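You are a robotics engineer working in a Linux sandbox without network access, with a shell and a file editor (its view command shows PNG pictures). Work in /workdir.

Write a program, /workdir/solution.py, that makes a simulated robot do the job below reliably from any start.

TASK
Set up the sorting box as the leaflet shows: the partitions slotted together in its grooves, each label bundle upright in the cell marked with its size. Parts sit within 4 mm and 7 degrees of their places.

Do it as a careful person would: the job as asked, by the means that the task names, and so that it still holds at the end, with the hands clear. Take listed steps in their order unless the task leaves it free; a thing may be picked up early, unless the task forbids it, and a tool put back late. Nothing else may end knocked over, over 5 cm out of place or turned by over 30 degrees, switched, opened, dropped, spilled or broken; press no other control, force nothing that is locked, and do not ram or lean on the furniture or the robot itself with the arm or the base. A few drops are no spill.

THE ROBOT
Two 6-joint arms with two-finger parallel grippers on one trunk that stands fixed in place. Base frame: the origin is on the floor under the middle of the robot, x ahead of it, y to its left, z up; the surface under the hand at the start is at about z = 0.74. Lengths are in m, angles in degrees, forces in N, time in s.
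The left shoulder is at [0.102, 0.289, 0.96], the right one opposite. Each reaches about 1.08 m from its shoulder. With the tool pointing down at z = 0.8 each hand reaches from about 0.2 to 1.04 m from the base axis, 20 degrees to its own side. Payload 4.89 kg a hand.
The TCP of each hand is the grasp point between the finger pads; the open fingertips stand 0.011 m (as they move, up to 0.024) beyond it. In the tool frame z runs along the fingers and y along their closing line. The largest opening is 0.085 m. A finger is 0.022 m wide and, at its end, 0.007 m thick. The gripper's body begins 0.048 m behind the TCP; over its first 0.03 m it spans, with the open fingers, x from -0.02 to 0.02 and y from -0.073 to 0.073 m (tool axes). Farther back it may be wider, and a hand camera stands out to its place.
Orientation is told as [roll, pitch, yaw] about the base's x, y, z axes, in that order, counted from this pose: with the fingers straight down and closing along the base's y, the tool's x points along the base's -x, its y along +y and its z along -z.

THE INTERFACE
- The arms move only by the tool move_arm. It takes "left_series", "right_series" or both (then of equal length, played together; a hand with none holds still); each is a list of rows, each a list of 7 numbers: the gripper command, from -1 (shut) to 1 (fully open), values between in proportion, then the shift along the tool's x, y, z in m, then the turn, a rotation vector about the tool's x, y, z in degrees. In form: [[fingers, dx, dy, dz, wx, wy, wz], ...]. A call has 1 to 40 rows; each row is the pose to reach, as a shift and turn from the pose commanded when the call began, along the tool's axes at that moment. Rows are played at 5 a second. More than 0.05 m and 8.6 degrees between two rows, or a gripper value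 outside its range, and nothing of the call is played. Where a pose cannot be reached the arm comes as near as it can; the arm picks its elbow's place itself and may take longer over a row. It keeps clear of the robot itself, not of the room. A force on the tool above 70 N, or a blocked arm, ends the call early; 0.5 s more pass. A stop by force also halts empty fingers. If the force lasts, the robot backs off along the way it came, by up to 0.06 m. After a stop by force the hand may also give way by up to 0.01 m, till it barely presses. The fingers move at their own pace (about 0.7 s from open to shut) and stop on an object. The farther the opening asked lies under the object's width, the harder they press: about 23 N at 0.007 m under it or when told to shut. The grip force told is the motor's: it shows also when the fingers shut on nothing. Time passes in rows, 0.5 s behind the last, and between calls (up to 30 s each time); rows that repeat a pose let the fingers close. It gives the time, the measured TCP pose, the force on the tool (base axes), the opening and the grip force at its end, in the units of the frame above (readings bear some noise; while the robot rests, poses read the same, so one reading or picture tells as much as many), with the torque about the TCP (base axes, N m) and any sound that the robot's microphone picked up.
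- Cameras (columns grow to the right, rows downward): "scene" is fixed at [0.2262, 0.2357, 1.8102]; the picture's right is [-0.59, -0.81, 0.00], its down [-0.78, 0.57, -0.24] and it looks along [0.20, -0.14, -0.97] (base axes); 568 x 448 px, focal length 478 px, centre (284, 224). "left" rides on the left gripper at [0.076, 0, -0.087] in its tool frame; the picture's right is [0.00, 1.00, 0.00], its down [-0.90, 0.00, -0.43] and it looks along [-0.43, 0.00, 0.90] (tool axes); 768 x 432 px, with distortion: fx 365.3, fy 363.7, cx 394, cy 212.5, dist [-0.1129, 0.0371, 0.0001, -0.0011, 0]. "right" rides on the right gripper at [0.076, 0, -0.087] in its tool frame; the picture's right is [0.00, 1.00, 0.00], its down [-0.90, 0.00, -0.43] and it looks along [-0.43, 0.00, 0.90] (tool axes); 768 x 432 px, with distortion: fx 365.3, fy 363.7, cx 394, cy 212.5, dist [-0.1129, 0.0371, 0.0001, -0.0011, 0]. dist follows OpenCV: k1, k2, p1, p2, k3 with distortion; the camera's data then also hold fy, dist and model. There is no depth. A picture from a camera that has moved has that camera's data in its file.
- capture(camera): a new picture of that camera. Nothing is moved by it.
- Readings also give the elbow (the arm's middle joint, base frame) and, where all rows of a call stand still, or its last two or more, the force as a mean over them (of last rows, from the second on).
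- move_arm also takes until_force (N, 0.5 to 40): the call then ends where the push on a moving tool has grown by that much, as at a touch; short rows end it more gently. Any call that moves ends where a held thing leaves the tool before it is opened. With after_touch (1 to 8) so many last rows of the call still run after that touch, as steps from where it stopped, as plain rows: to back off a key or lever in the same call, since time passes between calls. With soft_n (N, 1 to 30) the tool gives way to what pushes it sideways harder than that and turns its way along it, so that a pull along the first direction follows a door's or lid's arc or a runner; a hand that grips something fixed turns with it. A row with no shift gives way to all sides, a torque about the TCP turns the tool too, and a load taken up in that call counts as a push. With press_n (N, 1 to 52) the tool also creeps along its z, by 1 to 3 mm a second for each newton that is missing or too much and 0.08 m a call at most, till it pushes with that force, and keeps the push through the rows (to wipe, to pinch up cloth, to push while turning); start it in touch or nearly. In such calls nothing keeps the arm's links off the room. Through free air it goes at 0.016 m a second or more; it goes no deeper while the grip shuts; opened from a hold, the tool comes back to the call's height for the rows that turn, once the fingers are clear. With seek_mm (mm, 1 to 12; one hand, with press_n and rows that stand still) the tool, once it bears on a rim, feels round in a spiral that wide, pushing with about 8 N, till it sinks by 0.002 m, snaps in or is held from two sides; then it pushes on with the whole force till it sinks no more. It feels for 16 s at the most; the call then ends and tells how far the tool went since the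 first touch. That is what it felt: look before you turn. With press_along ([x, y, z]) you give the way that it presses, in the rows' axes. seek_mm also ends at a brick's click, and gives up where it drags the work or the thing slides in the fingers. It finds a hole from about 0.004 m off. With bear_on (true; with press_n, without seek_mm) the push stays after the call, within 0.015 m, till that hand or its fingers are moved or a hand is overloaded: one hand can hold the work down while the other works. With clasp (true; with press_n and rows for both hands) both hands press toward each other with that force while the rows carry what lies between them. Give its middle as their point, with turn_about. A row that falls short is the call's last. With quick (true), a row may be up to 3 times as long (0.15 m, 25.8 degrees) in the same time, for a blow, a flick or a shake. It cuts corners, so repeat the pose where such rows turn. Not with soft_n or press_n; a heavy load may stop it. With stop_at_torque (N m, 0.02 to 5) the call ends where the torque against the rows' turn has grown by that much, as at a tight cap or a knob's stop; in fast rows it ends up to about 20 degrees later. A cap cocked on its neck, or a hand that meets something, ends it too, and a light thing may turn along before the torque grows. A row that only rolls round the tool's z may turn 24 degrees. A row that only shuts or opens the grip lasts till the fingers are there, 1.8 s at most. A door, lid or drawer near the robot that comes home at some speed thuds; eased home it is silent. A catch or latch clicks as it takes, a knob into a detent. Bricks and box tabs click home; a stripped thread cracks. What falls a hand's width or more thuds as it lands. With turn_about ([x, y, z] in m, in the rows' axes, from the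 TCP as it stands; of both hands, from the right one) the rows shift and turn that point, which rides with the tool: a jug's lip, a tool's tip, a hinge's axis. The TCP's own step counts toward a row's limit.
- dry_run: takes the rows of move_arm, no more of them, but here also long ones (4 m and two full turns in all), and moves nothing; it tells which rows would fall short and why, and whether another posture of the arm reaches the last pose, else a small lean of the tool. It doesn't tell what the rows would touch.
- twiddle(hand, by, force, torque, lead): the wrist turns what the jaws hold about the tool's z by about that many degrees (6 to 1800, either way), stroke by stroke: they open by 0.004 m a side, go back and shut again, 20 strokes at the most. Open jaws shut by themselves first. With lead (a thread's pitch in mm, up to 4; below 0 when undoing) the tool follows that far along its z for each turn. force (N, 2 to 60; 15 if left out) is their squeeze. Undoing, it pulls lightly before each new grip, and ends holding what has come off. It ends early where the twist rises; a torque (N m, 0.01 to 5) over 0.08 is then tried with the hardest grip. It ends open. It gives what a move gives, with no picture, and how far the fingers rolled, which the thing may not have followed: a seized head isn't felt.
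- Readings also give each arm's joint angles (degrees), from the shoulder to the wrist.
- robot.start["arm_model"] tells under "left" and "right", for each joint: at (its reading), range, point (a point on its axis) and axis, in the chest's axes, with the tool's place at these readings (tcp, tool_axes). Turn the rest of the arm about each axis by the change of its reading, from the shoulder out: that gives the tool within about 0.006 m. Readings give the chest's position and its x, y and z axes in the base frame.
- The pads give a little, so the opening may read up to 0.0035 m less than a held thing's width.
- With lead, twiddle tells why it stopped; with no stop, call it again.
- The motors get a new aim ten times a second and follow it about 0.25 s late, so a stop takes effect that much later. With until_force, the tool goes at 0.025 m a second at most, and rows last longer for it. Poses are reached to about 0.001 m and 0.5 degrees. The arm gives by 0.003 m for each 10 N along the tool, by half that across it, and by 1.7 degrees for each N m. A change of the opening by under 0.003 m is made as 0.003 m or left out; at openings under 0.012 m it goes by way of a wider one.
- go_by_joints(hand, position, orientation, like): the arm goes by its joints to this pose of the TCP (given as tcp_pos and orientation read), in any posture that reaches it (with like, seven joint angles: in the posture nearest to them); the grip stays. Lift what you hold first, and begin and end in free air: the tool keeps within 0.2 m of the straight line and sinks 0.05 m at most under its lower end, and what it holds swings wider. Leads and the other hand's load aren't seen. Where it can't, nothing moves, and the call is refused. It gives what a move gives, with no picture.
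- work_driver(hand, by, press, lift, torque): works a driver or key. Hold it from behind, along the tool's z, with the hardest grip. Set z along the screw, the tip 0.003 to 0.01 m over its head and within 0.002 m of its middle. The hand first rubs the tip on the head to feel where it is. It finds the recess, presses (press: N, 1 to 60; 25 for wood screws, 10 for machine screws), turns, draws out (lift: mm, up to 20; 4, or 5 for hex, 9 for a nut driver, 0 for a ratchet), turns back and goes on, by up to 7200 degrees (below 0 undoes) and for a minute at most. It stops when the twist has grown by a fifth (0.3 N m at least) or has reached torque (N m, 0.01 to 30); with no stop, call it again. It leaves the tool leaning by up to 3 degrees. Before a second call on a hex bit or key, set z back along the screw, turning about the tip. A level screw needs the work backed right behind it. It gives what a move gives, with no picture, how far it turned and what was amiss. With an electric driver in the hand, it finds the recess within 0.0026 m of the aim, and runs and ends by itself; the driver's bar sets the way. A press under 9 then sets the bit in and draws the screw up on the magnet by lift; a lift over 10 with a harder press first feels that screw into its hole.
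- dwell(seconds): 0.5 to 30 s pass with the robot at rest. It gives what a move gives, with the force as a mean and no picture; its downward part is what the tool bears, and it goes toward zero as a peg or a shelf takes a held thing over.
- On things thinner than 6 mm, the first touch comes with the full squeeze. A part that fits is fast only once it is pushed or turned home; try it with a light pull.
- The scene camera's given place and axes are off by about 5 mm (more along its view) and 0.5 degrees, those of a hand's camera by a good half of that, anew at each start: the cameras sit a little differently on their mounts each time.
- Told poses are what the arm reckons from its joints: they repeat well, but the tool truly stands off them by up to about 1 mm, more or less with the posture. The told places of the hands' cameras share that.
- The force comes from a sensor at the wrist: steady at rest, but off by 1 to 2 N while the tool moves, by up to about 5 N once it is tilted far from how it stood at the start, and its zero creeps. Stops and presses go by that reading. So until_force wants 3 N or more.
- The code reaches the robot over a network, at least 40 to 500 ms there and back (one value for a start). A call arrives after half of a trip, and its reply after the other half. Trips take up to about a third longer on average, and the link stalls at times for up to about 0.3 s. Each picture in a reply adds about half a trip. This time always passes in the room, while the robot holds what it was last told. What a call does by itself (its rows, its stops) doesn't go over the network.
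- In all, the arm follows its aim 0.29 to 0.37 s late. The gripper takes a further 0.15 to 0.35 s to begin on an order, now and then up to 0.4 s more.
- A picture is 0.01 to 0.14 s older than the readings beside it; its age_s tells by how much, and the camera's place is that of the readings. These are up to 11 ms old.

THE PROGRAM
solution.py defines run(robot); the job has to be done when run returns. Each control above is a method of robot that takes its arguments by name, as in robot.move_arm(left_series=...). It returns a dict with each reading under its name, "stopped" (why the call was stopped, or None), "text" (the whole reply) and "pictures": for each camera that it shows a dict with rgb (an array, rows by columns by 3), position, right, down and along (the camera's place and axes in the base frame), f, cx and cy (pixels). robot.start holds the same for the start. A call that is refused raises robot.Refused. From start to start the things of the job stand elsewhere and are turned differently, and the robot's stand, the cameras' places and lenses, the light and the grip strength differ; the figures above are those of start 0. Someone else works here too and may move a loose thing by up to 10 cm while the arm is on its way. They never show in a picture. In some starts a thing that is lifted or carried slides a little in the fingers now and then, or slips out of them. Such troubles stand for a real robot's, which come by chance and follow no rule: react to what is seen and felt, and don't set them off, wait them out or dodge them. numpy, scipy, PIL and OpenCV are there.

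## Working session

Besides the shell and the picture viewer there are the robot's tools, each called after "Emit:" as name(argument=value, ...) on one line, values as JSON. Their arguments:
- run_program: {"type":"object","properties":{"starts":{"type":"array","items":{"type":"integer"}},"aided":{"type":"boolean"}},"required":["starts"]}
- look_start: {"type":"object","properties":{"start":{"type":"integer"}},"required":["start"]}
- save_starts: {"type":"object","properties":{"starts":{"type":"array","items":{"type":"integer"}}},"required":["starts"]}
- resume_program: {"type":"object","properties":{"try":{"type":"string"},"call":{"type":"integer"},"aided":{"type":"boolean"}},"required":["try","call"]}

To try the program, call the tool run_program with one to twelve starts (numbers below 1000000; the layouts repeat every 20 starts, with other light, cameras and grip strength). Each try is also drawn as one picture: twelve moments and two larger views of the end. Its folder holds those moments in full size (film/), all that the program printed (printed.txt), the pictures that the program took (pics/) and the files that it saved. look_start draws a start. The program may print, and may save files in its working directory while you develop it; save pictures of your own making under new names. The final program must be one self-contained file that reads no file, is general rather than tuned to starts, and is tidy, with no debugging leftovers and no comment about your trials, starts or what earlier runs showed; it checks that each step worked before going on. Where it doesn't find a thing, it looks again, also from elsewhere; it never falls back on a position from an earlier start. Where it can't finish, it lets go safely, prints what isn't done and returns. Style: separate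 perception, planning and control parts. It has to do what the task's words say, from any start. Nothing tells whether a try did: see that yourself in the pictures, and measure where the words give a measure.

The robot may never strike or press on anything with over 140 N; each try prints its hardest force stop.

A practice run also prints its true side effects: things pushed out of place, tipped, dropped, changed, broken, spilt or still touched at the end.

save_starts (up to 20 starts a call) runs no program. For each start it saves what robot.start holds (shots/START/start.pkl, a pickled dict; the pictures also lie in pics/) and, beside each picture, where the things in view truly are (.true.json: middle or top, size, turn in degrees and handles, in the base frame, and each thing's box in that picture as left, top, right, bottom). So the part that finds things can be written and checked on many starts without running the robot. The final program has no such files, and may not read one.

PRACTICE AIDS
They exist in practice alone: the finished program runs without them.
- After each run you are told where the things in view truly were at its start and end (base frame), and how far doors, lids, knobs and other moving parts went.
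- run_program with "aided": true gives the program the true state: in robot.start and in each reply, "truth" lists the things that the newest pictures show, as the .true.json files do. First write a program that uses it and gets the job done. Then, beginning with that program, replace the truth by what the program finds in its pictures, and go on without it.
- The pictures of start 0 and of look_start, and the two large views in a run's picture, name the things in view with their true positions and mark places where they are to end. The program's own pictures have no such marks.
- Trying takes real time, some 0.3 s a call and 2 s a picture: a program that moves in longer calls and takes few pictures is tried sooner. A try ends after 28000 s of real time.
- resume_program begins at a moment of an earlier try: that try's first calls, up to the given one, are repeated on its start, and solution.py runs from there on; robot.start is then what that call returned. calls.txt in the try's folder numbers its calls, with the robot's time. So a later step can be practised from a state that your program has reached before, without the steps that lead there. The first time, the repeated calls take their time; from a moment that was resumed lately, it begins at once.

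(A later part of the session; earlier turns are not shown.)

```bash
cd /workdir && wc -l src/*.py && cat src/10_geometry.py src/20_models.py
```

```text
  159 src/10_geometry.py
  220 src/20_models.py
  222 src/30_view.py
  175 src/35_search.py
  158 src/38_scene.py
  251 src/40_plan.py
  127 src/50_control.py
  132 src/55_lookout.py
  226 src/60_job.py
 1670 total
"""Sets up the label sorting box: partitions into the grooves, label bundles into their cells.

Parts of this file: geometry, models of the things, perception, planning, control, the job.
Poses are 4 x 4 matrices, lengths are in metres and angles in degrees unless said otherwise.
"""
import collections
import functools
import itertools

import cv2
import numpy as np
from scipy.spatial.transform import Rotation

MM = 1e-3
X, Y, Z = np.eye(3)
TOOL_DOWN = np.diag([-1.0, 1.0, -1.0])


# ======================================================================================
# Geometry
# ======================================================================================

def turn(axis, degrees):
    return Rotation.from_rotvec(np.multiply(axis, degrees), degrees=True).as_matrix()


def pose(position=(0, 0, 0), rotation=np.eye(3)):
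    result = np.eye(4)
    result[:3, :3], result[:3, 3] = rotation, position
    return result


def inverse(p):
    return pose(-p[:3, :3].T @ p[:3, 3], p[:3, :3].T)


def apply(p, points):
    return np.asarray(points) @ p[:3, :3].T + p[:3, 3]


def shifted(p, shift):
    """The pose moved along the base axes."""
    return pose(p[:3, 3] + shift, p[:3, :3])


def raised(p, height):
    return shifted(p, Z * height)


def backed(tool, distance):
    """The tool pose drawn back along the fingers."""
    return tool @ pose(-Z * distance)


def half_turned(p):
    return p @ pose(rotation=turn(Z, 180))


def to_twist(p):
    """Shift and rotation vector (radians) of a pose."""
    return np.r_[p[:3, 3], Rotation.from_matrix(p[:3, :3]).as_rotvec()]


def from_twist(twist):
    return pose(twist[:3], Rotation.from_rotvec(twist[3:]).as_matrix())


def gap(a, b):
    """Distance and angle between two poses."""
    twist = to_twist(inverse(a) @ b)
    return np.linalg.norm(twist[:3]), np.degrees(np.linalg.norm(twist[3:]))


def unit(vectors):
    return vectors / (np.linalg.norm(vectors, axis=-1, keepdims=True) + 1e-12)


def angle_between(a, b):
    return np.degrees(np.arccos(np.clip(unit(a) @ unit(b), -1, 1)))


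def heading(vector):
    return np.degrees(np.arctan2(vector[1], vector[0]))


def wrapped(degrees):
    return (degrees + 180) % 360 - 180


def tool_rotation(yaw, pitch=0):
    return turn(Z, yaw) @ turn(Y, pitch) @ TOOL_DOWN


def lean_and_yaw(tool):
    """A tool pose's lean from straight down, as a rotation vector, and its yaw before leaning."""
    lean = unit(np.cross(-Z, tool[:3, 2])) * angle_between(-Z, tool[:3, 2])
    return lean, heading(turn(lean, 1).T @ -tool[:3, 0])


def spread(millimetres, degrees):
    """Standard deviations of a twist."""
    return np.r_[np.broadcast_to(millimetres, 3) * MM, np.radians(np.broadcast_to(degrees, 3))]


def square(centre, half):
    """An area as its low and its high x and y."""
    return np.array([np.subtract(centre[:2], half), np.add(centre[:2], half)])


def grid(area, step):
    """Places (x, y) all over an area, in rows and columns."""
    return np.stack(np.meshgrid(*(np.arange(low, high, step) for low, high in zip(*area)), indexing="ij"), -1)


def block(xs, ys, zs):
    """A cuboid as its low and its high corner, from its spans in millimetres."""
    return np.sort(np.array([xs, ys, zs], float).T, axis=0) * MM


def corners(cuboid):
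    return np.array(list(itertools.product(*cuboid.T)))


def first_hit(frame, blocks, eye, targets, grow=0.0):
    """How far along the way from the eye to each target a block is met (1 is the target)."""
    local = inverse(frame)
    start = apply(local, eye)
    way = apply(local, targets) - start
    way[np.abs(way) < 1e-9] = 1e-9
    nearest = np.full(way.shape[:-1], np.inf)
    for low, high in blocks:
        a, b = (low - grow - start) / way, (high + grow - start) / way
        enter, leave = np.minimum(a, b).max(-1), np.maximum(a, b).min(-1)
        nearest = np.where((enter < leave) & (enter > 0), np.minimum(nearest, enter), nearest)
    return nearest


def distance_to(frame, blocks, points):
    """Signed distance of each point from the nearest block."""
    local = apply(inverse(frame), points)
    nearest = np.full(local.shape[:-1], np.inf)
    for low, high in blocks:
        outside = np.maximum(low - local, local - high)
        signed = np.linalg.norm(np.maximum(outside, 0), axis=-1) + np.minimum(outside.max(-1), 0)
        nearest = np.minimum(nearest, signed)
    return nearest


def skin(blocks, step):
    """Points on the faces of the blocks, at most a step apart."""
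    points = []
    for low, high in blocks:
        counts = np.ceil((high - low) / step).astype(int) + 1
        index = np.indices(counts).reshape(3, -1).T
        on_face = ((index == 0) | (index == counts - 1)).any(1)
        points.append(low + (high - low) * index[on_face] / (counts - 1))
    return np.vstack(points)


# ======================================================================================
# Models of the things (given in millimetres)
# ======================================================================================

SIZES = {"S": "yellow", "M": "green", "L": "blue", "XL": "red", "XXL": "orange", "XXXL": "white"}
CELLS = dict(zip(SIZES, [(x, y) for y in (18, -18) for x in (-48, 0, 48)]))
# Ranges of hue (degrees), saturation and brightness under white light.
COLOUR_RANGES = {
    "yellow": ((41, 53), (0.48, 1), (30, 999)), "green": ((124, 142), (0.34, 1), (22, 999)),
    "blue": ((207, 227), (0.42, 1), (25, 999)), "red": ((-7, 12), (0.42, 1), (25, 999)),
    "orange": ((22, 32), (0.64, 1), (35, 999)), "white": ((-999, 999), (0, 0.15), (80, 999)),
    "black": ((-999, 999), (0, 0.16), (0, 62)), "wood": ((19, 38), (0.27, 0.62), (45, 999)),
    "pale wood": ((34, 46), (0.17, 0.48), (55, 999)), "dark wood": ((15, 27), (0.24, 0.66), (25, 125)),
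    "mat": ((151, 169), (0.2, 0.42), (20, 999)), "table": ((-999, 999), (0, 0.17), (68, 999))}
COLOURS = list(COLOUR_RANGES)
# Width and strokes of the printed letters, for a height of 1.
LETTERS = {
    "S": (0.97, [[(0.77, 0.75), (0.67, 0.89), (0.48, 0.93), (0.28, 0.89), (0.19, 0.74), (0.29, 0.6),
                  (0.68, 0.45), (0.81, 0.29), (0.71, 0.12), (0.48, 0.07), (0.25, 0.11), (0.14, 0.26)]]),
    "M": (1.21, [[(0.19, 0.05), (0.2, 0.92), (0.3, 0.92), (0.6, 0.08), (0.91, 0.92), (1.01, 0.92), (1.02, 0.05)]]),
    "L": (0.89, [[(0.2, 0.95), (0.2, 0.08), (0.78, 0.08)]]),
    "X": (0.97, [[(0.14, 0.05), (0.8, 0.95)], [(0.17, 0.95), (0.83, 0.05)]])}
FLOOR, RIM = 12 * MM, 46 * MM
CROSS_GROOVES = (-24 * MM, 24 * MM)
BUNDLE_HALF = np.array([21, 15, 24]) * MM
PLATE, PLATE_HEIGHT, TAB_HEIGHT = 3 * MM, 34 * MM, 9 * MM
TABLE_HEIGHT, BOARD_THICKNESS, RAIL_HEIGHT = 0.74, 9 * MM, 8 * MM


class Shape:
    """What a thing is made of: solid blocks, visible edges and coloured patches.

    rests are the rotations in which it can lie on a level surface; with only one, it never tips.
    """

    def __init__(self, blocks, lines, patches, rests, prints=()):
        self.blocks, self.lines, self.patches, self.rests, self.prints = blocks, lines, patches, rests, prints
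        self.play = spread(5, (10, 10, 8)) if len(rests) > 1 else spread((5, 5, 0.5), (0.1, 0.1, 8))
        self.corners = np.vstack([corners(b) for b in blocks])
        self.middle = (self.corners.min(0) + self.corners.max(0)) / 2
        self.skin = skin(blocks, 5 * MM)
        points, tangents, owners = [], [], []
        for number, (a, b) in enumerate(np.array(lines, float) * MM):
            count = max(1, int(np.linalg.norm(b - a) / (2.5 * MM)) - 1)
            points += [a + (b - a) * (k + 1) / (count + 1) for k in range(count)]
            tangents += [unit(b - a)] * count
            owners += [number] * count
        self.edge_points, self.edge_tangents = np.array(points), np.array(tangents)
        self.edge_lines = np.array(owners)
        self.spots = np.vstack([spots for spots, _, _ in patches])
        self.spot_normals = np.vstack([[normal] * len(spots) for spots, normal, _ in patches])
        self.spot_colours = np.hstack([[COLOURS.index(colour)] * len(spots)
                                       for spots, _, colour in patches])
        self.main_colours = np.flatnonzero(np.bincount(self.spot_colours) > len(self.spots) / 4)


def patch(xs, ys, zs, normal, colour):
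    return np.array(list(itertools.product(xs, ys, zs)), float) * MM, normal, colour


def lettering(text, height, middle, right, up):
    """Text printed on a face: points on the face, its normal, and the ink there with a mean of 0."""
    starts = np.cumsum([0] + [LETTERS[letter][0] for letter in text])
    scale = min(height, 25 / starts[-1])
    strokes = [(np.add(stroke, (start - starts[-1] / 2, -0.5)) * scale + (14, 8)) * 8
               for letter, start in zip(text, starts) for stroke in LETTERS[letter][1]]
    canvas = cv2.polylines(np.zeros((129, 225), np.float32), [np.int32(s + 0.5) for s in strokes], False, 1,
                           int(1.6 * scale))
    ink = cv2.GaussianBlur(canvas, (0, 0), 5)[::4, 8:-8:4]
    rows, columns = np.indices(ink.shape).reshape(2, -1, 1) / 2
    points = (middle + (columns - 13) * right + (rows - 8) * up) * MM
    return points, np.cross(right, up), unit((ink - ink.mean()).ravel())


def loop(points):
    return list(zip(points, points[1:] + points[:1]))


def rectangle(x, y, half_x, half_y, z):
    return loop([(x + a * half_x, y + b * half_y, z) for a, b in ((1, 1), (-1, 1), (-1, -1), (1, -1))])


def box_shape():
    """Origin in the middle of the underside, x along the rows from S to L."""
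    blocks = [block((-79.5, 79.5), (-43.5, 43.5), (0, 12))]
    lines = rectangle(0, 0, 79.5, 43.5, 46) + rectangle(0, 0, 79.5, 43.5, 0)
    patches = []
    for s in (-1, 1):
        blocks += [block((-79.5, 79.5), (s * 34.5, s * 43.5), (0, 46)),
                   block((s * 70.5, s * 79.5), (-43.5, 43.5), (0, 46))]
        lines += [((s * 79.5, y, 0), (s * 79.5, y, 46)) for y in (-43.5, 43.5)]
        lines += [((x - 20, s * 34.5, 46), (x + 20, s * 34.5, 46)) for x in (-48, 0, 48)]
        lines += [((s * 70.5, y - 14, 46), (s * 70.5, y + 14, 46)) for y in (-18, 18)]
        patches += [patch(np.linspace(-76, 76, 14), [s * 40], [46], Z, "wood"),
                    patch([s * 76], np.linspace(-28, 28, 6), [46], Z, "wood")]
    for size, (x, y) in CELLS.items():
        lines += rectangle(x, y, 19, 13, 12.3)
        patches += [patch([x - 15, x - 5, x + 5, x + 15], [y - 10, y + 10], [12.3], Z, SIZES[size])]
    return Shape(blocks, lines, patches, [turn(Z, 0)])


def bundle_shape(size, colour):
    """Origin in the middle, z towards the lettered top, x across the coloured band."""
    lines, patches = [], []
    for x in (-21, -15.1, 15.1, 21):
        y, z = (14.7, 23.7) if abs(x) == 21 else (15, 24)
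        lines += loop([(x, y, z), (x, -y, z), (x, -y, -z), (x, y, -z)])
    for a, b in itertools.product((-1, 1), repeat=2):
        lines += [((-15, a * 15, b * 24), (15, a * 15, b * 24))]
    for s in (-1, 1):
        patches += [patch([-12, 0, 12], [-12, 12], [s * 24], s * Z, colour),
                    patch([-13, 13], [-7, 7], [s * 24], s * Z, colour),
                    patch([-18, 18], [-12, -4, 4, 12], [s * 24], s * Z, "black"),
                    patch([-12, 0, 12], [s * 15], [-21.5, -9, 9, 22], s * Y, colour),
                    patch([-18, 18], [s * 15], [-21, -10, 0, 10, 21], s * Y, "black"),
                    patch([s * 21], [-12, 0, 12], [-21, -7, 7, 21], s * X, "black")]
    rests = [turn(X, 0), turn(X, 90), turn(Y, 90)]
    prints = [lettering(size, 13, Z * 24, X, Y)]
    prints += [lettering(size, 10.7, s * Y * 15 + Z * 15, -s * X, Z) for s in (-1, 1)]
    return Shape([block((-21, 21), (-15, 15), (-24, 24))], lines, patches, rests, prints)


def partition_shape(half_outline, blocks, colour, patches):
    """Origin in the middle of the lower edge, x along it, z up; the outline is mirrored in x."""
    outline = half_outline + [(-x, z) for x, z in reversed(half_outline)]
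    lines, sides = [], []
    for s in (-1, 1):
        lines += [line for line in loop([(x, s * 1.5, z) for x, z in outline])
                  if np.linalg.norm(np.subtract(*line)) > 6]
        sides += [patch(xs, [s * 1.5], zs, s * Y, colour) for xs, zs in patches]
    tops = [patch(xs, [0], [max(zs) + 2], Z, colour) for xs, zs in patches]
    return Shape(blocks, lines, sides + tops, [turn(X, 0), turn(X, 90), turn(X, -90)])


def holder_shape(half):
    """The two rails between which a partition stands at first."""
    blocks = [block((-half, half), (s * 2, s * 9), (0, 8)) for s in (-1, 1)]
    lines = rectangle(0, 0, half, 9, 8) + rectangle(0, 0, half, 9, 0)
    tops = patch(np.linspace(3 - half, half - 3, 8), [-5.5, 5.5], [8], Z, "wood")
    return Shape(blocks, lines, [tops], [turn(Z, 0)])


def racked_shape(plate, holder):
    """A partition together with its holder."""
    showing = [(spots[spots[:, 2] > RAIL_HEIGHT], *rest) for spots, *rest in plate.patches]
    return Shape(plate.blocks + holder.blocks, plate.lines + holder.lines, showing + holder.patches,
                 holder.rests)


BOX = box_shape()
BUNDLES = {size: bundle_shape(size, colour) for size, colour in SIZES.items()}
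LONG = partition_shape(
    [(20, 34), (22, 32), (22, 17), (26, 17), (26, 32), (28, 34), (70.5, 34), (73, 31.5), (73, 2),
     (71, 0)],
    [block((-73, 73), (-1.5, 1.5), (0, 34))], "pale wood",
    [([-70, -58, -45, -32, -16, -5, 5, 16, 32, 45, 58, 70], [3, 13, 23, 32])])
CROSS = partition_shape(
    [(11, 43), (14, 34), (34.5, 34), (37, 31.5), (37, 2), (35, 0), (4, 0), (2, 2), (2, 17)],
    [block((-37, 37), (-1.5, 1.5), (0, 34)), block((-12.5, 12.5), (-1.5, 1.5), (34, 43))],
    "dark wood", [([-34, -26, -18, 18, 26, 34], [3, 13, 23, 32]), ([-8, 8], [13, 27, 41])])
HOLDERS = {LONG: holder_shape(60), CROSS: holder_shape(30.5)}
RACKED = {plate: racked_shape(plate, holder) for plate, holder in HOLDERS.items()}

FULL_OPENING = 85 * MM
CAMERA_IN_TOOL = np.array([76, 0, -87]) * MM


def fingertip(opening):
    """How far the fingertips stand beyond the TCP; they swing forward as they close."""
    return np.sqrt(0.0575 ** 2 - (0.037 - (FULL_OPENING - opening) / 2) ** 2) - 0.033


def gripper_blocks(opening):
    """The hand in its tool frame: pads first, then links, palm, wrist and camera."""
    inner, tip = opening / 2 / MM, fingertip(opening) / MM
    blocks = [block((-11, 11), (s * inner, s * (inner + 7)), (tip - 38, tip)) for s in (-1, 1)]
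    for s in (-1, 1):
        blocks += [block((-8, 8), (s * (inner + 7), s * (inner + 13)), (tip - 38, tip - 6)),
                   block((-19, 19), (s * inner, s * (inner + 16)), (tip - 48, tip - 37)),
                   block((-14, 14), (s * inner, s * (inner + 32)), (tip - 58, tip - 43)),
                   block((-19, 19), (s * 0.6 * inner, s * (52 + inner / 2)), (-92, tip - 56))]
    return blocks + [block((-20, 20), (-42, 42), (-103, -48)), block((-56, -30), (-18, 18), (-122, -85)),
                     block((-38, 38), (-38, 38), (-190, -103)), block((64, 98), (-16, 16), (-117, -84))]


class Thing:
    """A shape at a place. A part also has a seat: its pose in the finished box, in the box's axes.

    The pose is None while it is not known. While a hand holds the part, it is where it was taken.
    """

    def __init__(self, name, shape, place=None, seat=None):
        self.name, self.shape, self.pose, self.seat = name, shape, place, seat
        self.held = False

    @property
    def is_bundle(self):
        return self.shape in BUNDLES.values()

    @property
    def middle(self):
        return apply(self.pose, self.shape.middle)

    @property
    def solid(self):
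        return self.pose, self.shape.blocks

    def at(self, place):
        return Thing(self.name, self.shape, place, self.seat)


def parts_in_order():
    """The parts in the order of the leaflet."""
    parts = [Thing("long partition", LONG, seat=pose(Z * FLOOR))]
    parts += [Thing(f"{name} cross partition", CROSS, seat=pose((x, 0, FLOOR), turn(Z, 90)))
              for name, x in zip(("left", "right"), CROSS_GROOVES)]
    return parts + [Thing(f"bundle {size}", BUNDLES[size], seat=pose((x * MM, y * MM, FLOOR + BUNDLE_HALF[2])))
                    for size, (x, y) in CELLS.items()]
```

```bash
cd /workdir && cat src/30_view.py src/35_search.py
```

```text
# ======================================================================================
# Perception
# ======================================================================================

SURE, FAIR, LIKELY = 0.8, 0.7, 0.6    # qualities of a fit
FIRM, ARM_SLACK, MOUNT_SLACK = spread(1e-4, 1e-5), spread(0.25, 0.03), spread(3, 0.3)


class Camera:
    """A hand camera: how it truly sits on its mount and how it tints the picture."""

    def __init__(self):
        self.fix = np.eye(4)
        self.gains = None


def white_balance(image):
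    """Gains that make the table and the leaflet grey, at a standard brightness."""
    pixels = image[::4, ::4].reshape(-1, 3)
    gains = np.ones(3, np.float32)
    for tint in (0.35, 0.2, 0.12):
        balanced = pixels * gains
        grey = (balanced.min(1) > (1 - tint) * balanced.max(1)) & (pixels.max(1) < 250)
        grey &= pixels.mean(1) > 0.55 * np.percentile(pixels.mean(1), 95)
        if grey.sum() > 200:
            level = np.median(pixels[grey], axis=0)
            gains = level.mean() / level * np.clip(165 / level.mean(), 0.7, 1.5) ** 0.5
    return gains.astype(np.float32)


def colour_evidence(image):
    """For each pixel and colour, from 100 (surely that colour) to -100 (surely not)."""
    hue, saturation, value = cv2.split(cv2.cvtColor(image, cv2.COLOR_RGB2HSV))
    hue = (hue + 60) % 360 - 60
    brightness = np.log(value + 1)
    layers = []
    for hues, saturations, values in COLOUR_RANGES.values():
        noise = 2 / (value + 1)
        excess = np.maximum.reduce([
            np.maximum(hues[0] - hue, hue - hues[1]) / (4 + 60 * noise),
            (np.maximum(saturations[0] - saturation, saturation - saturations[1]) - noise) / 0.06,
            np.maximum(np.log(values[0] + 1) - brightness, brightness - np.log(values[1] + 1)) / 0.2])
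        layers.append((100 - 100 * np.clip(excess, 0, 2)).astype(np.int8))
    return np.stack(layers, -1)


class View:
    """One picture with its place; hands are the grippers that may hide things in it."""

    def __init__(self, picture, camera, hands):
        axes = np.column_stack([picture["right"], picture["down"], picture["along"]])
        self.told = pose(picture["position"], Rotation.from_matrix(axes).as_matrix())
        self.camera, self.hands = camera, hands
        self.pose = self.told @ camera.fix
        self.focal = np.array([picture["f"], picture.get("fy", picture["f"])], np.float32)
        self.centre = np.array([picture["cx"], picture["cy"]], np.float32)
        self.distortion = [float(k) for k in picture.get("dist", np.zeros(5))]
        self.height, self.width = picture["rgb"].shape[:2]
        self.image = cv2.GaussianBlur(picture["rgb"].astype(np.float32), (0, 0), 0.8)
        if camera.gains is None:
            camera.gains = white_balance(self.image)

    def evidence(self):
        return colour_evidence(self.image * self.camera.gains)

    def rays(self):
        """The lines of sight through every fourth pixel, at depth 1 in the camera's axes."""
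        pixels = grid([(1.5, 1.5), (self.width, self.height)], 4).transpose(1, 0, 2)
        flat = cv2.undistortPoints(((pixels - self.centre) / self.focal).reshape(-1, 1, 2), np.eye(3),
                                   np.array(self.distortion)).reshape(pixels.shape)
        return np.dstack([flat, np.ones(pixels.shape[:2])])

    def depth_map(self, others):
        """Depth of the hands and the known things at every fourth pixel."""
        targets = apply(self.pose, self.rays)
        depth = np.full(targets.shape[:2], np.inf)
        for solid in self.hands + [other.solid for other in others]:
            depth = np.minimum(depth, first_hit(*solid, self.eye, targets, 0.5 * MM))
        return depth

    @property
    def eye(self):
        return self.pose[:3, 3]

    def pixels(self, local):
        """Pixels of points given in the camera's axes; far outside for what it cannot see."""
        k1, k2, p1, p2, k3 = self.distortion
        depth = np.maximum(local[..., 2], 1e-3)
        x, y = local[..., 0] / depth, local[..., 1] / depth
        r2 = np.minimum(x * x + y * y, 3)
        radial = 1 + r2 * (k1 + r2 * (k2 + r2 * k3))
        bent = np.stack([x * radial + 2 * p1 * x * y + p2 * (r2 + 2 * x * x),
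                         y * radial + 2 * p2 * x * y + p1 * (r2 + 2 * y * y)], -1)
        return np.where((r2 < 3)[..., None], bent * self.focal + self.centre, -1000)

    def project(self, points):
        return self.pixels(apply(inverse(self.pose), points))

    def contains(self, pixels, margin=3):
        return ((pixels[..., 0] >= margin) & (pixels[..., 0] < self.width - 1 - margin)
                & (pixels[..., 1] >= margin) & (pixels[..., 1] < self.height - 1 - margin))

    def colours_at(self, pixels):
        table = pixels.reshape(len(pixels), -1, 2).astype(np.float32)
        values = cv2.remap(self.image, table, None, cv2.INTER_CUBIC, borderMode=cv2.BORDER_REPLICATE)
        return values.reshape(pixels.shape[:-1] + (3,))

    def sees(self, thing, points, others):
        """Which of the thing's points lie in the picture with nothing in front of them."""
        seen = self.contains(self.project(points))
        seen &= first_hit(*thing.solid, self.eye, points, -0.45 * MM) > 1
        length = np.linalg.norm(points - self.eye, axis=1)
        for solid in self.hands + [other.solid for other in others]:
            seen &= (1 - first_hit(*solid, self.eye, points, 1 * MM)) * length < 2 * MM
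        return seen


def edge_pixels(view, points, tangents):
    """Where edges are expected in the picture, with the directions along and across them."""
    pixels = view.project(points)
    along = unit(view.project(points + tangents * MM) - pixels)
    return pixels, along, along[:, ::-1] * (1, -1)


def find_edges(view, points, tangents, reach):
    """Looks across each expected edge for the true one. Gives its pixel, normal and contrast."""
    pixels, along, across = edge_pixels(view, points, tangents)
    steps = np.arange(-reach - 1, reach + 1.1, 0.5)
    probes = (pixels[:, None, None] + steps[:, None, None] * across[:, None, None]
              + np.array([-1.5, 0, 1.5])[:, None] * along[:, None, None])
    profile = view.colours_at(probes).mean(2)
    slope, steps = np.linalg.norm(profile[:, 2:] - profile[:, :-2], axis=-1), steps[1:-1]
    inner = slope[:, 1:-1]
    peaks = (inner >= slope[:, :-2]) & (inner > slope[:, 2:])
    merit = peaks * np.sqrt(inner) * np.exp(-0.5 * (steps[1:-1] / reach) ** 2)
    rows, best = np.arange(len(points)), merit.argmax(1)
    a, b, c = (slope[rows, best + k] for k in range(3))
    offset = steps[best + 1] + 0.25 * np.clip((a - c) / (a - 2 * b + c - 1e-9), -1, 1)
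    return pixels + offset[:, None] * across, across, b * peaks[rows, best]


def visible_edges(view, thing, others):
    points = apply(thing.pose, thing.shape.edge_points)
    seen = view.sees(thing, points, [other for other in others if other is not thing])
    return seen, points[seen], thing.shape.edge_tangents[seen] @ thing.pose[:3, :3].T


def align(view, thing, others):
    """Turns a view that may be many pixels off, so that a thing's edges fall on strong ones."""
    pixels, _, across = edge_pixels(view, *visible_edges(view, thing, others)[1:])
    if len(pixels):
        shifts = np.array(list(itertools.product(np.arange(-24, 25, 1.5), repeat=2)))
        moved = pixels + shifts[:, None]
        contrast = np.linalg.norm(view.colours_at(moved + across) - view.colours_at(moved - across), axis=-1)
        x, y = shifts[np.minimum(contrast, 25).mean(1).argmax()] / view.focal
        view.pose = view.pose @ from_twist(np.array([0, 0, 0, y, -x, 0]))


def refine(views, priors, others=(), reaches=(4, 3, 2, 2), slack=FIRM, mount_slack=FIRM):
    """Moves things until their edges lie on those in the pictures.

    priors maps each thing to the spread by which it may leave its pose, in its own axes. With
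    slack each view may give a little as well, and with mount_slack the camera on its mount.
    """
    things, camera = list(priors), views[0].camera
    spreads = np.hstack([*priors.values(), *[slack] * len(views), mount_slack])
    state = np.zeros((len(spreads) // 6, 6))
    starts, mount = [thing.pose for thing in things], camera.fix
    offsets = [inverse(view.told @ view.camera.fix) @ view.pose if slack is FIRM else np.eye(4)
               for view in views]

    def settle():
        for thing, start, twist in zip(things, starts, state):
            thing.pose = start @ from_twist(twist)
        camera.fix = mount @ from_twist(state[-1])
        for view, offset, twist in zip(views, offsets, state[len(things):]):
            view.pose = view.told @ view.camera.fix @ offset @ from_twist(twist)

    for reach in reaches:
        matches = []
        for (i, thing), (j, view) in itertools.product(enumerate(things), enumerate(views)):
            seen, points, tangents = visible_edges(view, thing, [*things, *others])
            if len(points):
                matches.append((i, j, thing.shape.edge_points[seen],
                                *find_edges(view, points, tangents, reach)))
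        for _ in range(3):
            settle()
            normal, pull = np.diag(spreads ** -2.0), -state.ravel() / spreads ** 2
            for i, j, local, found, across, contrast in matches:
                view, points = views[j], apply(things[i].pose, local)
                error = ((view.project(points) - found) * across).sum(1)
                slope = np.stack([((view.project(points + d * 1e-5) - found) * across).sum(1) - error
                                  for d in (X, Y, Z)], 1) / 1e-5
                jacobian = np.zeros((len(points), len(state), 6))
                for k, frame, sign in ((i, things[i].pose, 1), (len(things) + j, view.pose, -1),
                                       (-1, view.pose, -1)):
                    direction = slope @ frame[:3, :3]
                    lever = apply(inverse(frame), points)
                    jacobian[:, k] = sign * np.hstack([direction, np.cross(lever, direction)])
                jacobian = jacobian.reshape(len(points), -1)
                scale = max(0.25 * reach, np.median(np.abs(error)))
                weight = np.clip((contrast - 1.5) / 8, 0, 1) / (1 + (error / scale) ** 2)
                normal += jacobian.T @ (jacobian * weight[:, None])
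                pull -= jacobian.T @ (error * weight)
            scaled = np.linalg.solve(normal * np.outer(spreads, spreads), pull * spreads)
            state += (scaled * spreads).reshape(-1, 6)
        settle()


def edge_support(views, thing, others=()):
    """The share of the thing's visible edge points that the pictures bear out, and their number."""
    hits = []
    for view in views:
        _, points, tangents = visible_edges(view, thing, others)
        if len(points):
            found, _, contrast = find_edges(view, points, tangents, 2)
            hits += list((np.linalg.norm(found - view.project(points), axis=1) < 1.2) & (contrast > 2.5))
    return (np.mean(hits) if hits else 0.0), len(hits)


class Matcher:
    """Rates poses of a shape by how well its colours match some pictures."""

    def __init__(self, views, shape, others):
        self.views, self.shape, self.others = views, shape, others
        self.depths = [view.depth_map(others) for view in views]
        self.random = np.random.default_rng(0)

    @staticmethod
    def look_up(view, depth, local):
        """Columns and rows of points, and whether nothing known stands in front of them."""
        pixels = view.pixels(local)
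        inside = view.contains(pixels, 1)
        columns, rows = np.moveaxis(np.where(inside[..., None], pixels + 0.5, 0).astype(int), -1, 0)
        return columns, rows, inside & (depth[rows // 4, columns // 4] > local[..., 2] - 3 * MM)

    def rate(self, poses):
        """From 1 for a full match to -1; what cannot be seen draws the rating towards 0."""
        if len(poses) > 2000:
            return np.hstack([self.rate(poses[k:k + 2000]) for k in range(0, len(poses), 2000)])
        spots, normals = self.shape.spots.astype(np.float32), self.shape.spot_normals.astype(np.float32)
        total, weights = np.zeros(len(poses)), np.full(len(poses), 1e-6)
        for view, depth in zip(self.views, self.depths):
            relative = (inverse(view.pose) @ poses).astype(np.float32)
            turned = relative[:, :3, :3].transpose(0, 2, 1)
            local = spots @ turned + relative[:, None, :3, 3]
            facing = np.maximum(-((normals @ turned) * unit(local)).sum(-1) - 0.1, 0)
            columns, rows, seen = self.look_up(view, depth, local)
            total += (facing * seen * view.evidence[rows, columns, self.shape.spot_colours]).sum(1)
            weights += (facing * np.where(seen, 1, 0.15)).sum(1)
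        return total / 100 / weights

    def likely(self, places, radius, anywhere):
        """Which places have the shape's main colours close by in most pictures that show them.

        Unless anywhere is set, colours do not count where a known thing lies in the picture.
        """
        votes, counts = np.zeros(len(places)), np.zeros(len(places))
        for view, depth in zip(self.views, self.depths):
            local = apply(inverse(view.pose), places)
            columns, rows, seen = self.look_up(view, depth, local)
            free = (np.isinf(depth) | anywhere).repeat(4, 0).repeat(4, 1)[:view.height, :view.width]
            close = seen.copy()
            for colour in self.shape.main_colours:
                mask = cv2.medianBlur(((view.evidence[..., colour] > 30) & free).astype(np.uint8), 3)
                distance = cv2.distanceTransform(1 - mask, cv2.DIST_L2, 3)
                close &= distance[rows, columns] * local[:, 2] / view.focal[0] < radius
            votes += close
            counts += seen
        return (votes >= 0.6 * counts) & (votes >= min(2, len(self.views)))

    def climb(self, poses, spreads, rounds=10, keep=3):
        """Improves poses by random steps that shrink, and drops the weaker ones on the way."""
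        centre = pose(self.shape.middle)
        for scale in np.geomspace(1, 0.15, rounds):
            twists = self.random.normal(size=(len(poses), 40, 6)) * spreads * scale
            twists *= self.random.random(twists.shape) < 0.6
            twists[:, 0] = 0
            steps = np.tile(np.eye(4), (len(poses) * 40, 1, 1))
            steps[:, :3, :3] = Rotation.from_rotvec(twists[..., 3:].reshape(-1, 3)).as_matrix()
            steps[:, :3, 3] = twists[..., :3].reshape(-1, 3)
            trials = poses[:, None] @ centre @ steps.reshape(-1, 40, 4, 4) @ inverse(centre)
            ratings = self.rate(trials.reshape(-1, 4, 4)).reshape(-1, 40)
            order = np.argsort(-ratings.max(1))[:max(keep, int(len(poses) * 0.75))]
            poses = trials[order, ratings.argmax(1)[order]]
        return poses[:keep]

    def quality(self, thing):
        """Joins the match of colours and the support of edges; about 1 for a right pose."""
        if any(np.linalg.norm(other.middle - thing.middle) < 8 * MM for other in self.others
               if other.shape is not BOX and thing.shape is not BOX):
            return 0.0
        support, count = edge_support(self.views, thing, self.others)
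        colours = self.rate(thing.pose[None])[0]
        return (0.5 * colours + 0.7 * support - 0.1) * min(1, count / 40)

    def best(self, thing, poses, spreads):
        """Fits each pose to the edges. Gives the best one as a thing, and its quality."""
        fits = []
        for trial in map(thing.at, poses):
            refine(self.views, {trial: spreads}, self.others)
            fits.append((trial, self.quality(trial)))
        return max(fits, key=lambda fit: fit[1])

    def best_of_many(self, thing, poses, starts, keep):
        """Like best, for rough guesses by the thousand: only the good and distinct ones go on."""
        if not len(poses):
            return None, 0.0
        ranked, chosen = poses[np.argsort(-self.rate(poses))[:60 * starts]], []
        while len(ranked) and len(chosen) < starts:
            chosen.append(ranked[0])
            near = np.linalg.norm(ranked[:, :3, 3] - ranked[0, :3, 3], axis=1) < 0.015
            alike = np.abs(np.einsum("kij,ij->kj", ranked[:, :3, :3], ranked[0, :3, :3])).min(1) > 0.94
            ranked = ranked[~(near & alike)]
        poses = self.climb(np.array(chosen), self.shape.play, keep=keep)
        if self.shape in RACKED:
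            middle = pose(Z * PLATE_HEIGHT / 2)
            poses = [*poses, *(poses @ middle @ pose(rotation=turn(X, 180)) @ inverse(middle))]
        return self.best(thing, poses, self.shape.play)


def settled_poses(shape, rotations, places, ground):
    """The shape in each rotation, lowered over each place (x, y) until it meets the ground."""
    outline = np.vstack([shape.corners, shape.skin[::len(shape.skin) // 40]]) - shape.middle
    poses = np.tile(np.eye(4), (len(rotations), len(places), 1, 1))
    for batch, rotation in zip(poses, rotations):
        points = outline @ rotation.T
        heights = (ground(places[:, None] + points[:, :2]) - points[:, 2]).max(-1)
        batch[:, :3, :3] = rotation
        batch[:, :3, 3] = np.c_[places, np.broadcast_to(heights, len(places))] - rotation @ shape.middle
    return poses.reshape(-1, 4, 4)


def search(views, thing, others, area, level):
    """Looks all over an area for a thing that rests on a level. Gives it and its quality."""
    matcher, shape = Matcher(views, thing.shape, others), thing.shape
    places = grid(area, 10 * MM if shape is BOX else 7 * MM).reshape(-1, 2)
    radius = max(0.025, np.ptp(shape.corners[:, 1]) * 0.6)
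    places = places[matcher.likely(np.c_[places, np.full(len(places), level + 0.02)], radius, False)]
    places = places[matcher.random.permutation(len(places))[:900]]
    yaws = range(0, 360 if shape is BOX else 180, 15 if thing.is_bundle else 10)
    rotations = [turn(Z, yaw) @ rest for rest in shape.rests for yaw in yaws]
    return matcher.best_of_many(thing, settled_poses(shape, rotations, places, lambda _: level), 24, 5)


def search_fallen(views, thing, others, area, level):
    """Looks for a thing that may lie in any way on or among the others. Gives it and its quality."""
    matcher, shape = Matcher(views, thing.shape, others), thing.shape
    cells = grid(np.add(area, [[-0.08], [0.08]]), 2 * MM)
    floor, sky = np.dstack([cells, np.full(cells.shape[:2], level)]), np.r_[np.mean(area, 0), level + 10]
    hits = np.min([np.minimum(first_hit(*other.solid, sky, floor), 1) for other in others], axis=0)
    relief = cv2.erode(level + 10 * (1 - hits), np.ones((3, 3)))

    def ground(points):
        return relief[tuple(np.moveaxis((points - cells[0, 0]) / (2 * MM) + 0.5, -1, 0).astype(int))]

    rotations = [*Rotation.random(500, random_state=0).as_matrix(),
                 *(turn(Z, yaw) @ rest for rest in shape.rests for yaw in range(0, 180, 10))]
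    poses = settled_poses(shape, rotations, grid(area, 7 * MM).reshape(-1, 2), ground)
    likely = matcher.likely(poses[:, :3, :3] @ shape.middle + poses[:, :3, 3], 0.012, True)
    return matcher.best_of_many(thing, poses[likely], 60, 12)


def follow(views, thing, others, spreads):
    """Finds a thing again close to its pose. Gives it and its quality."""
    matcher = Matcher(views, thing.shape, others)
    found = matcher.best(thing, [thing.pose], spreads)
    if found[1] < SURE:
        poses = matcher.climb(np.tile(thing.pose, (6, 1, 1)), spreads)
        other = matcher.best(thing, poses, spreads)
        if other[1] > found[1] + 0.1:
            return other
    return found


def legibility(views, thing, others):
    """Evidence that the thing's prints are where its pose puts them; below 0 if they are not."""
    evidence = 0.0
    for view, (points, normal, ink) in itertools.product(views, thing.shape.prints):
        points = apply(thing.pose, points)
        sight = view.eye - points.mean(0)
        facing = unit(sight) @ thing.pose[:3, :3] @ normal
        if facing > 0.25 and view.sees(thing, points[::37], others).mean() > 0.85:
            darkness = -np.log(view.colours_at(view.project(points)).max(-1).clip(1))
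            likeness = darkness @ ink / np.sqrt(len(ink) * (darkness.var() + 0.03 ** 2))
            evidence += (likeness - 0.3) * facing ** 2 / (sight @ sight)
    return evidence


def right_way_round(views, bundle, others):
    """Of the bundle's four poses with the same outline, the one that its prints bear out."""
    poses = [bundle.pose @ pose(rotation=turn(axis, 180)) for axis in (0 * Z, Z, X, Y)]
    return max(poses, key=lambda p: legibility(views, bundle.at(p), others) + 0.1 * p[2, 2])
```

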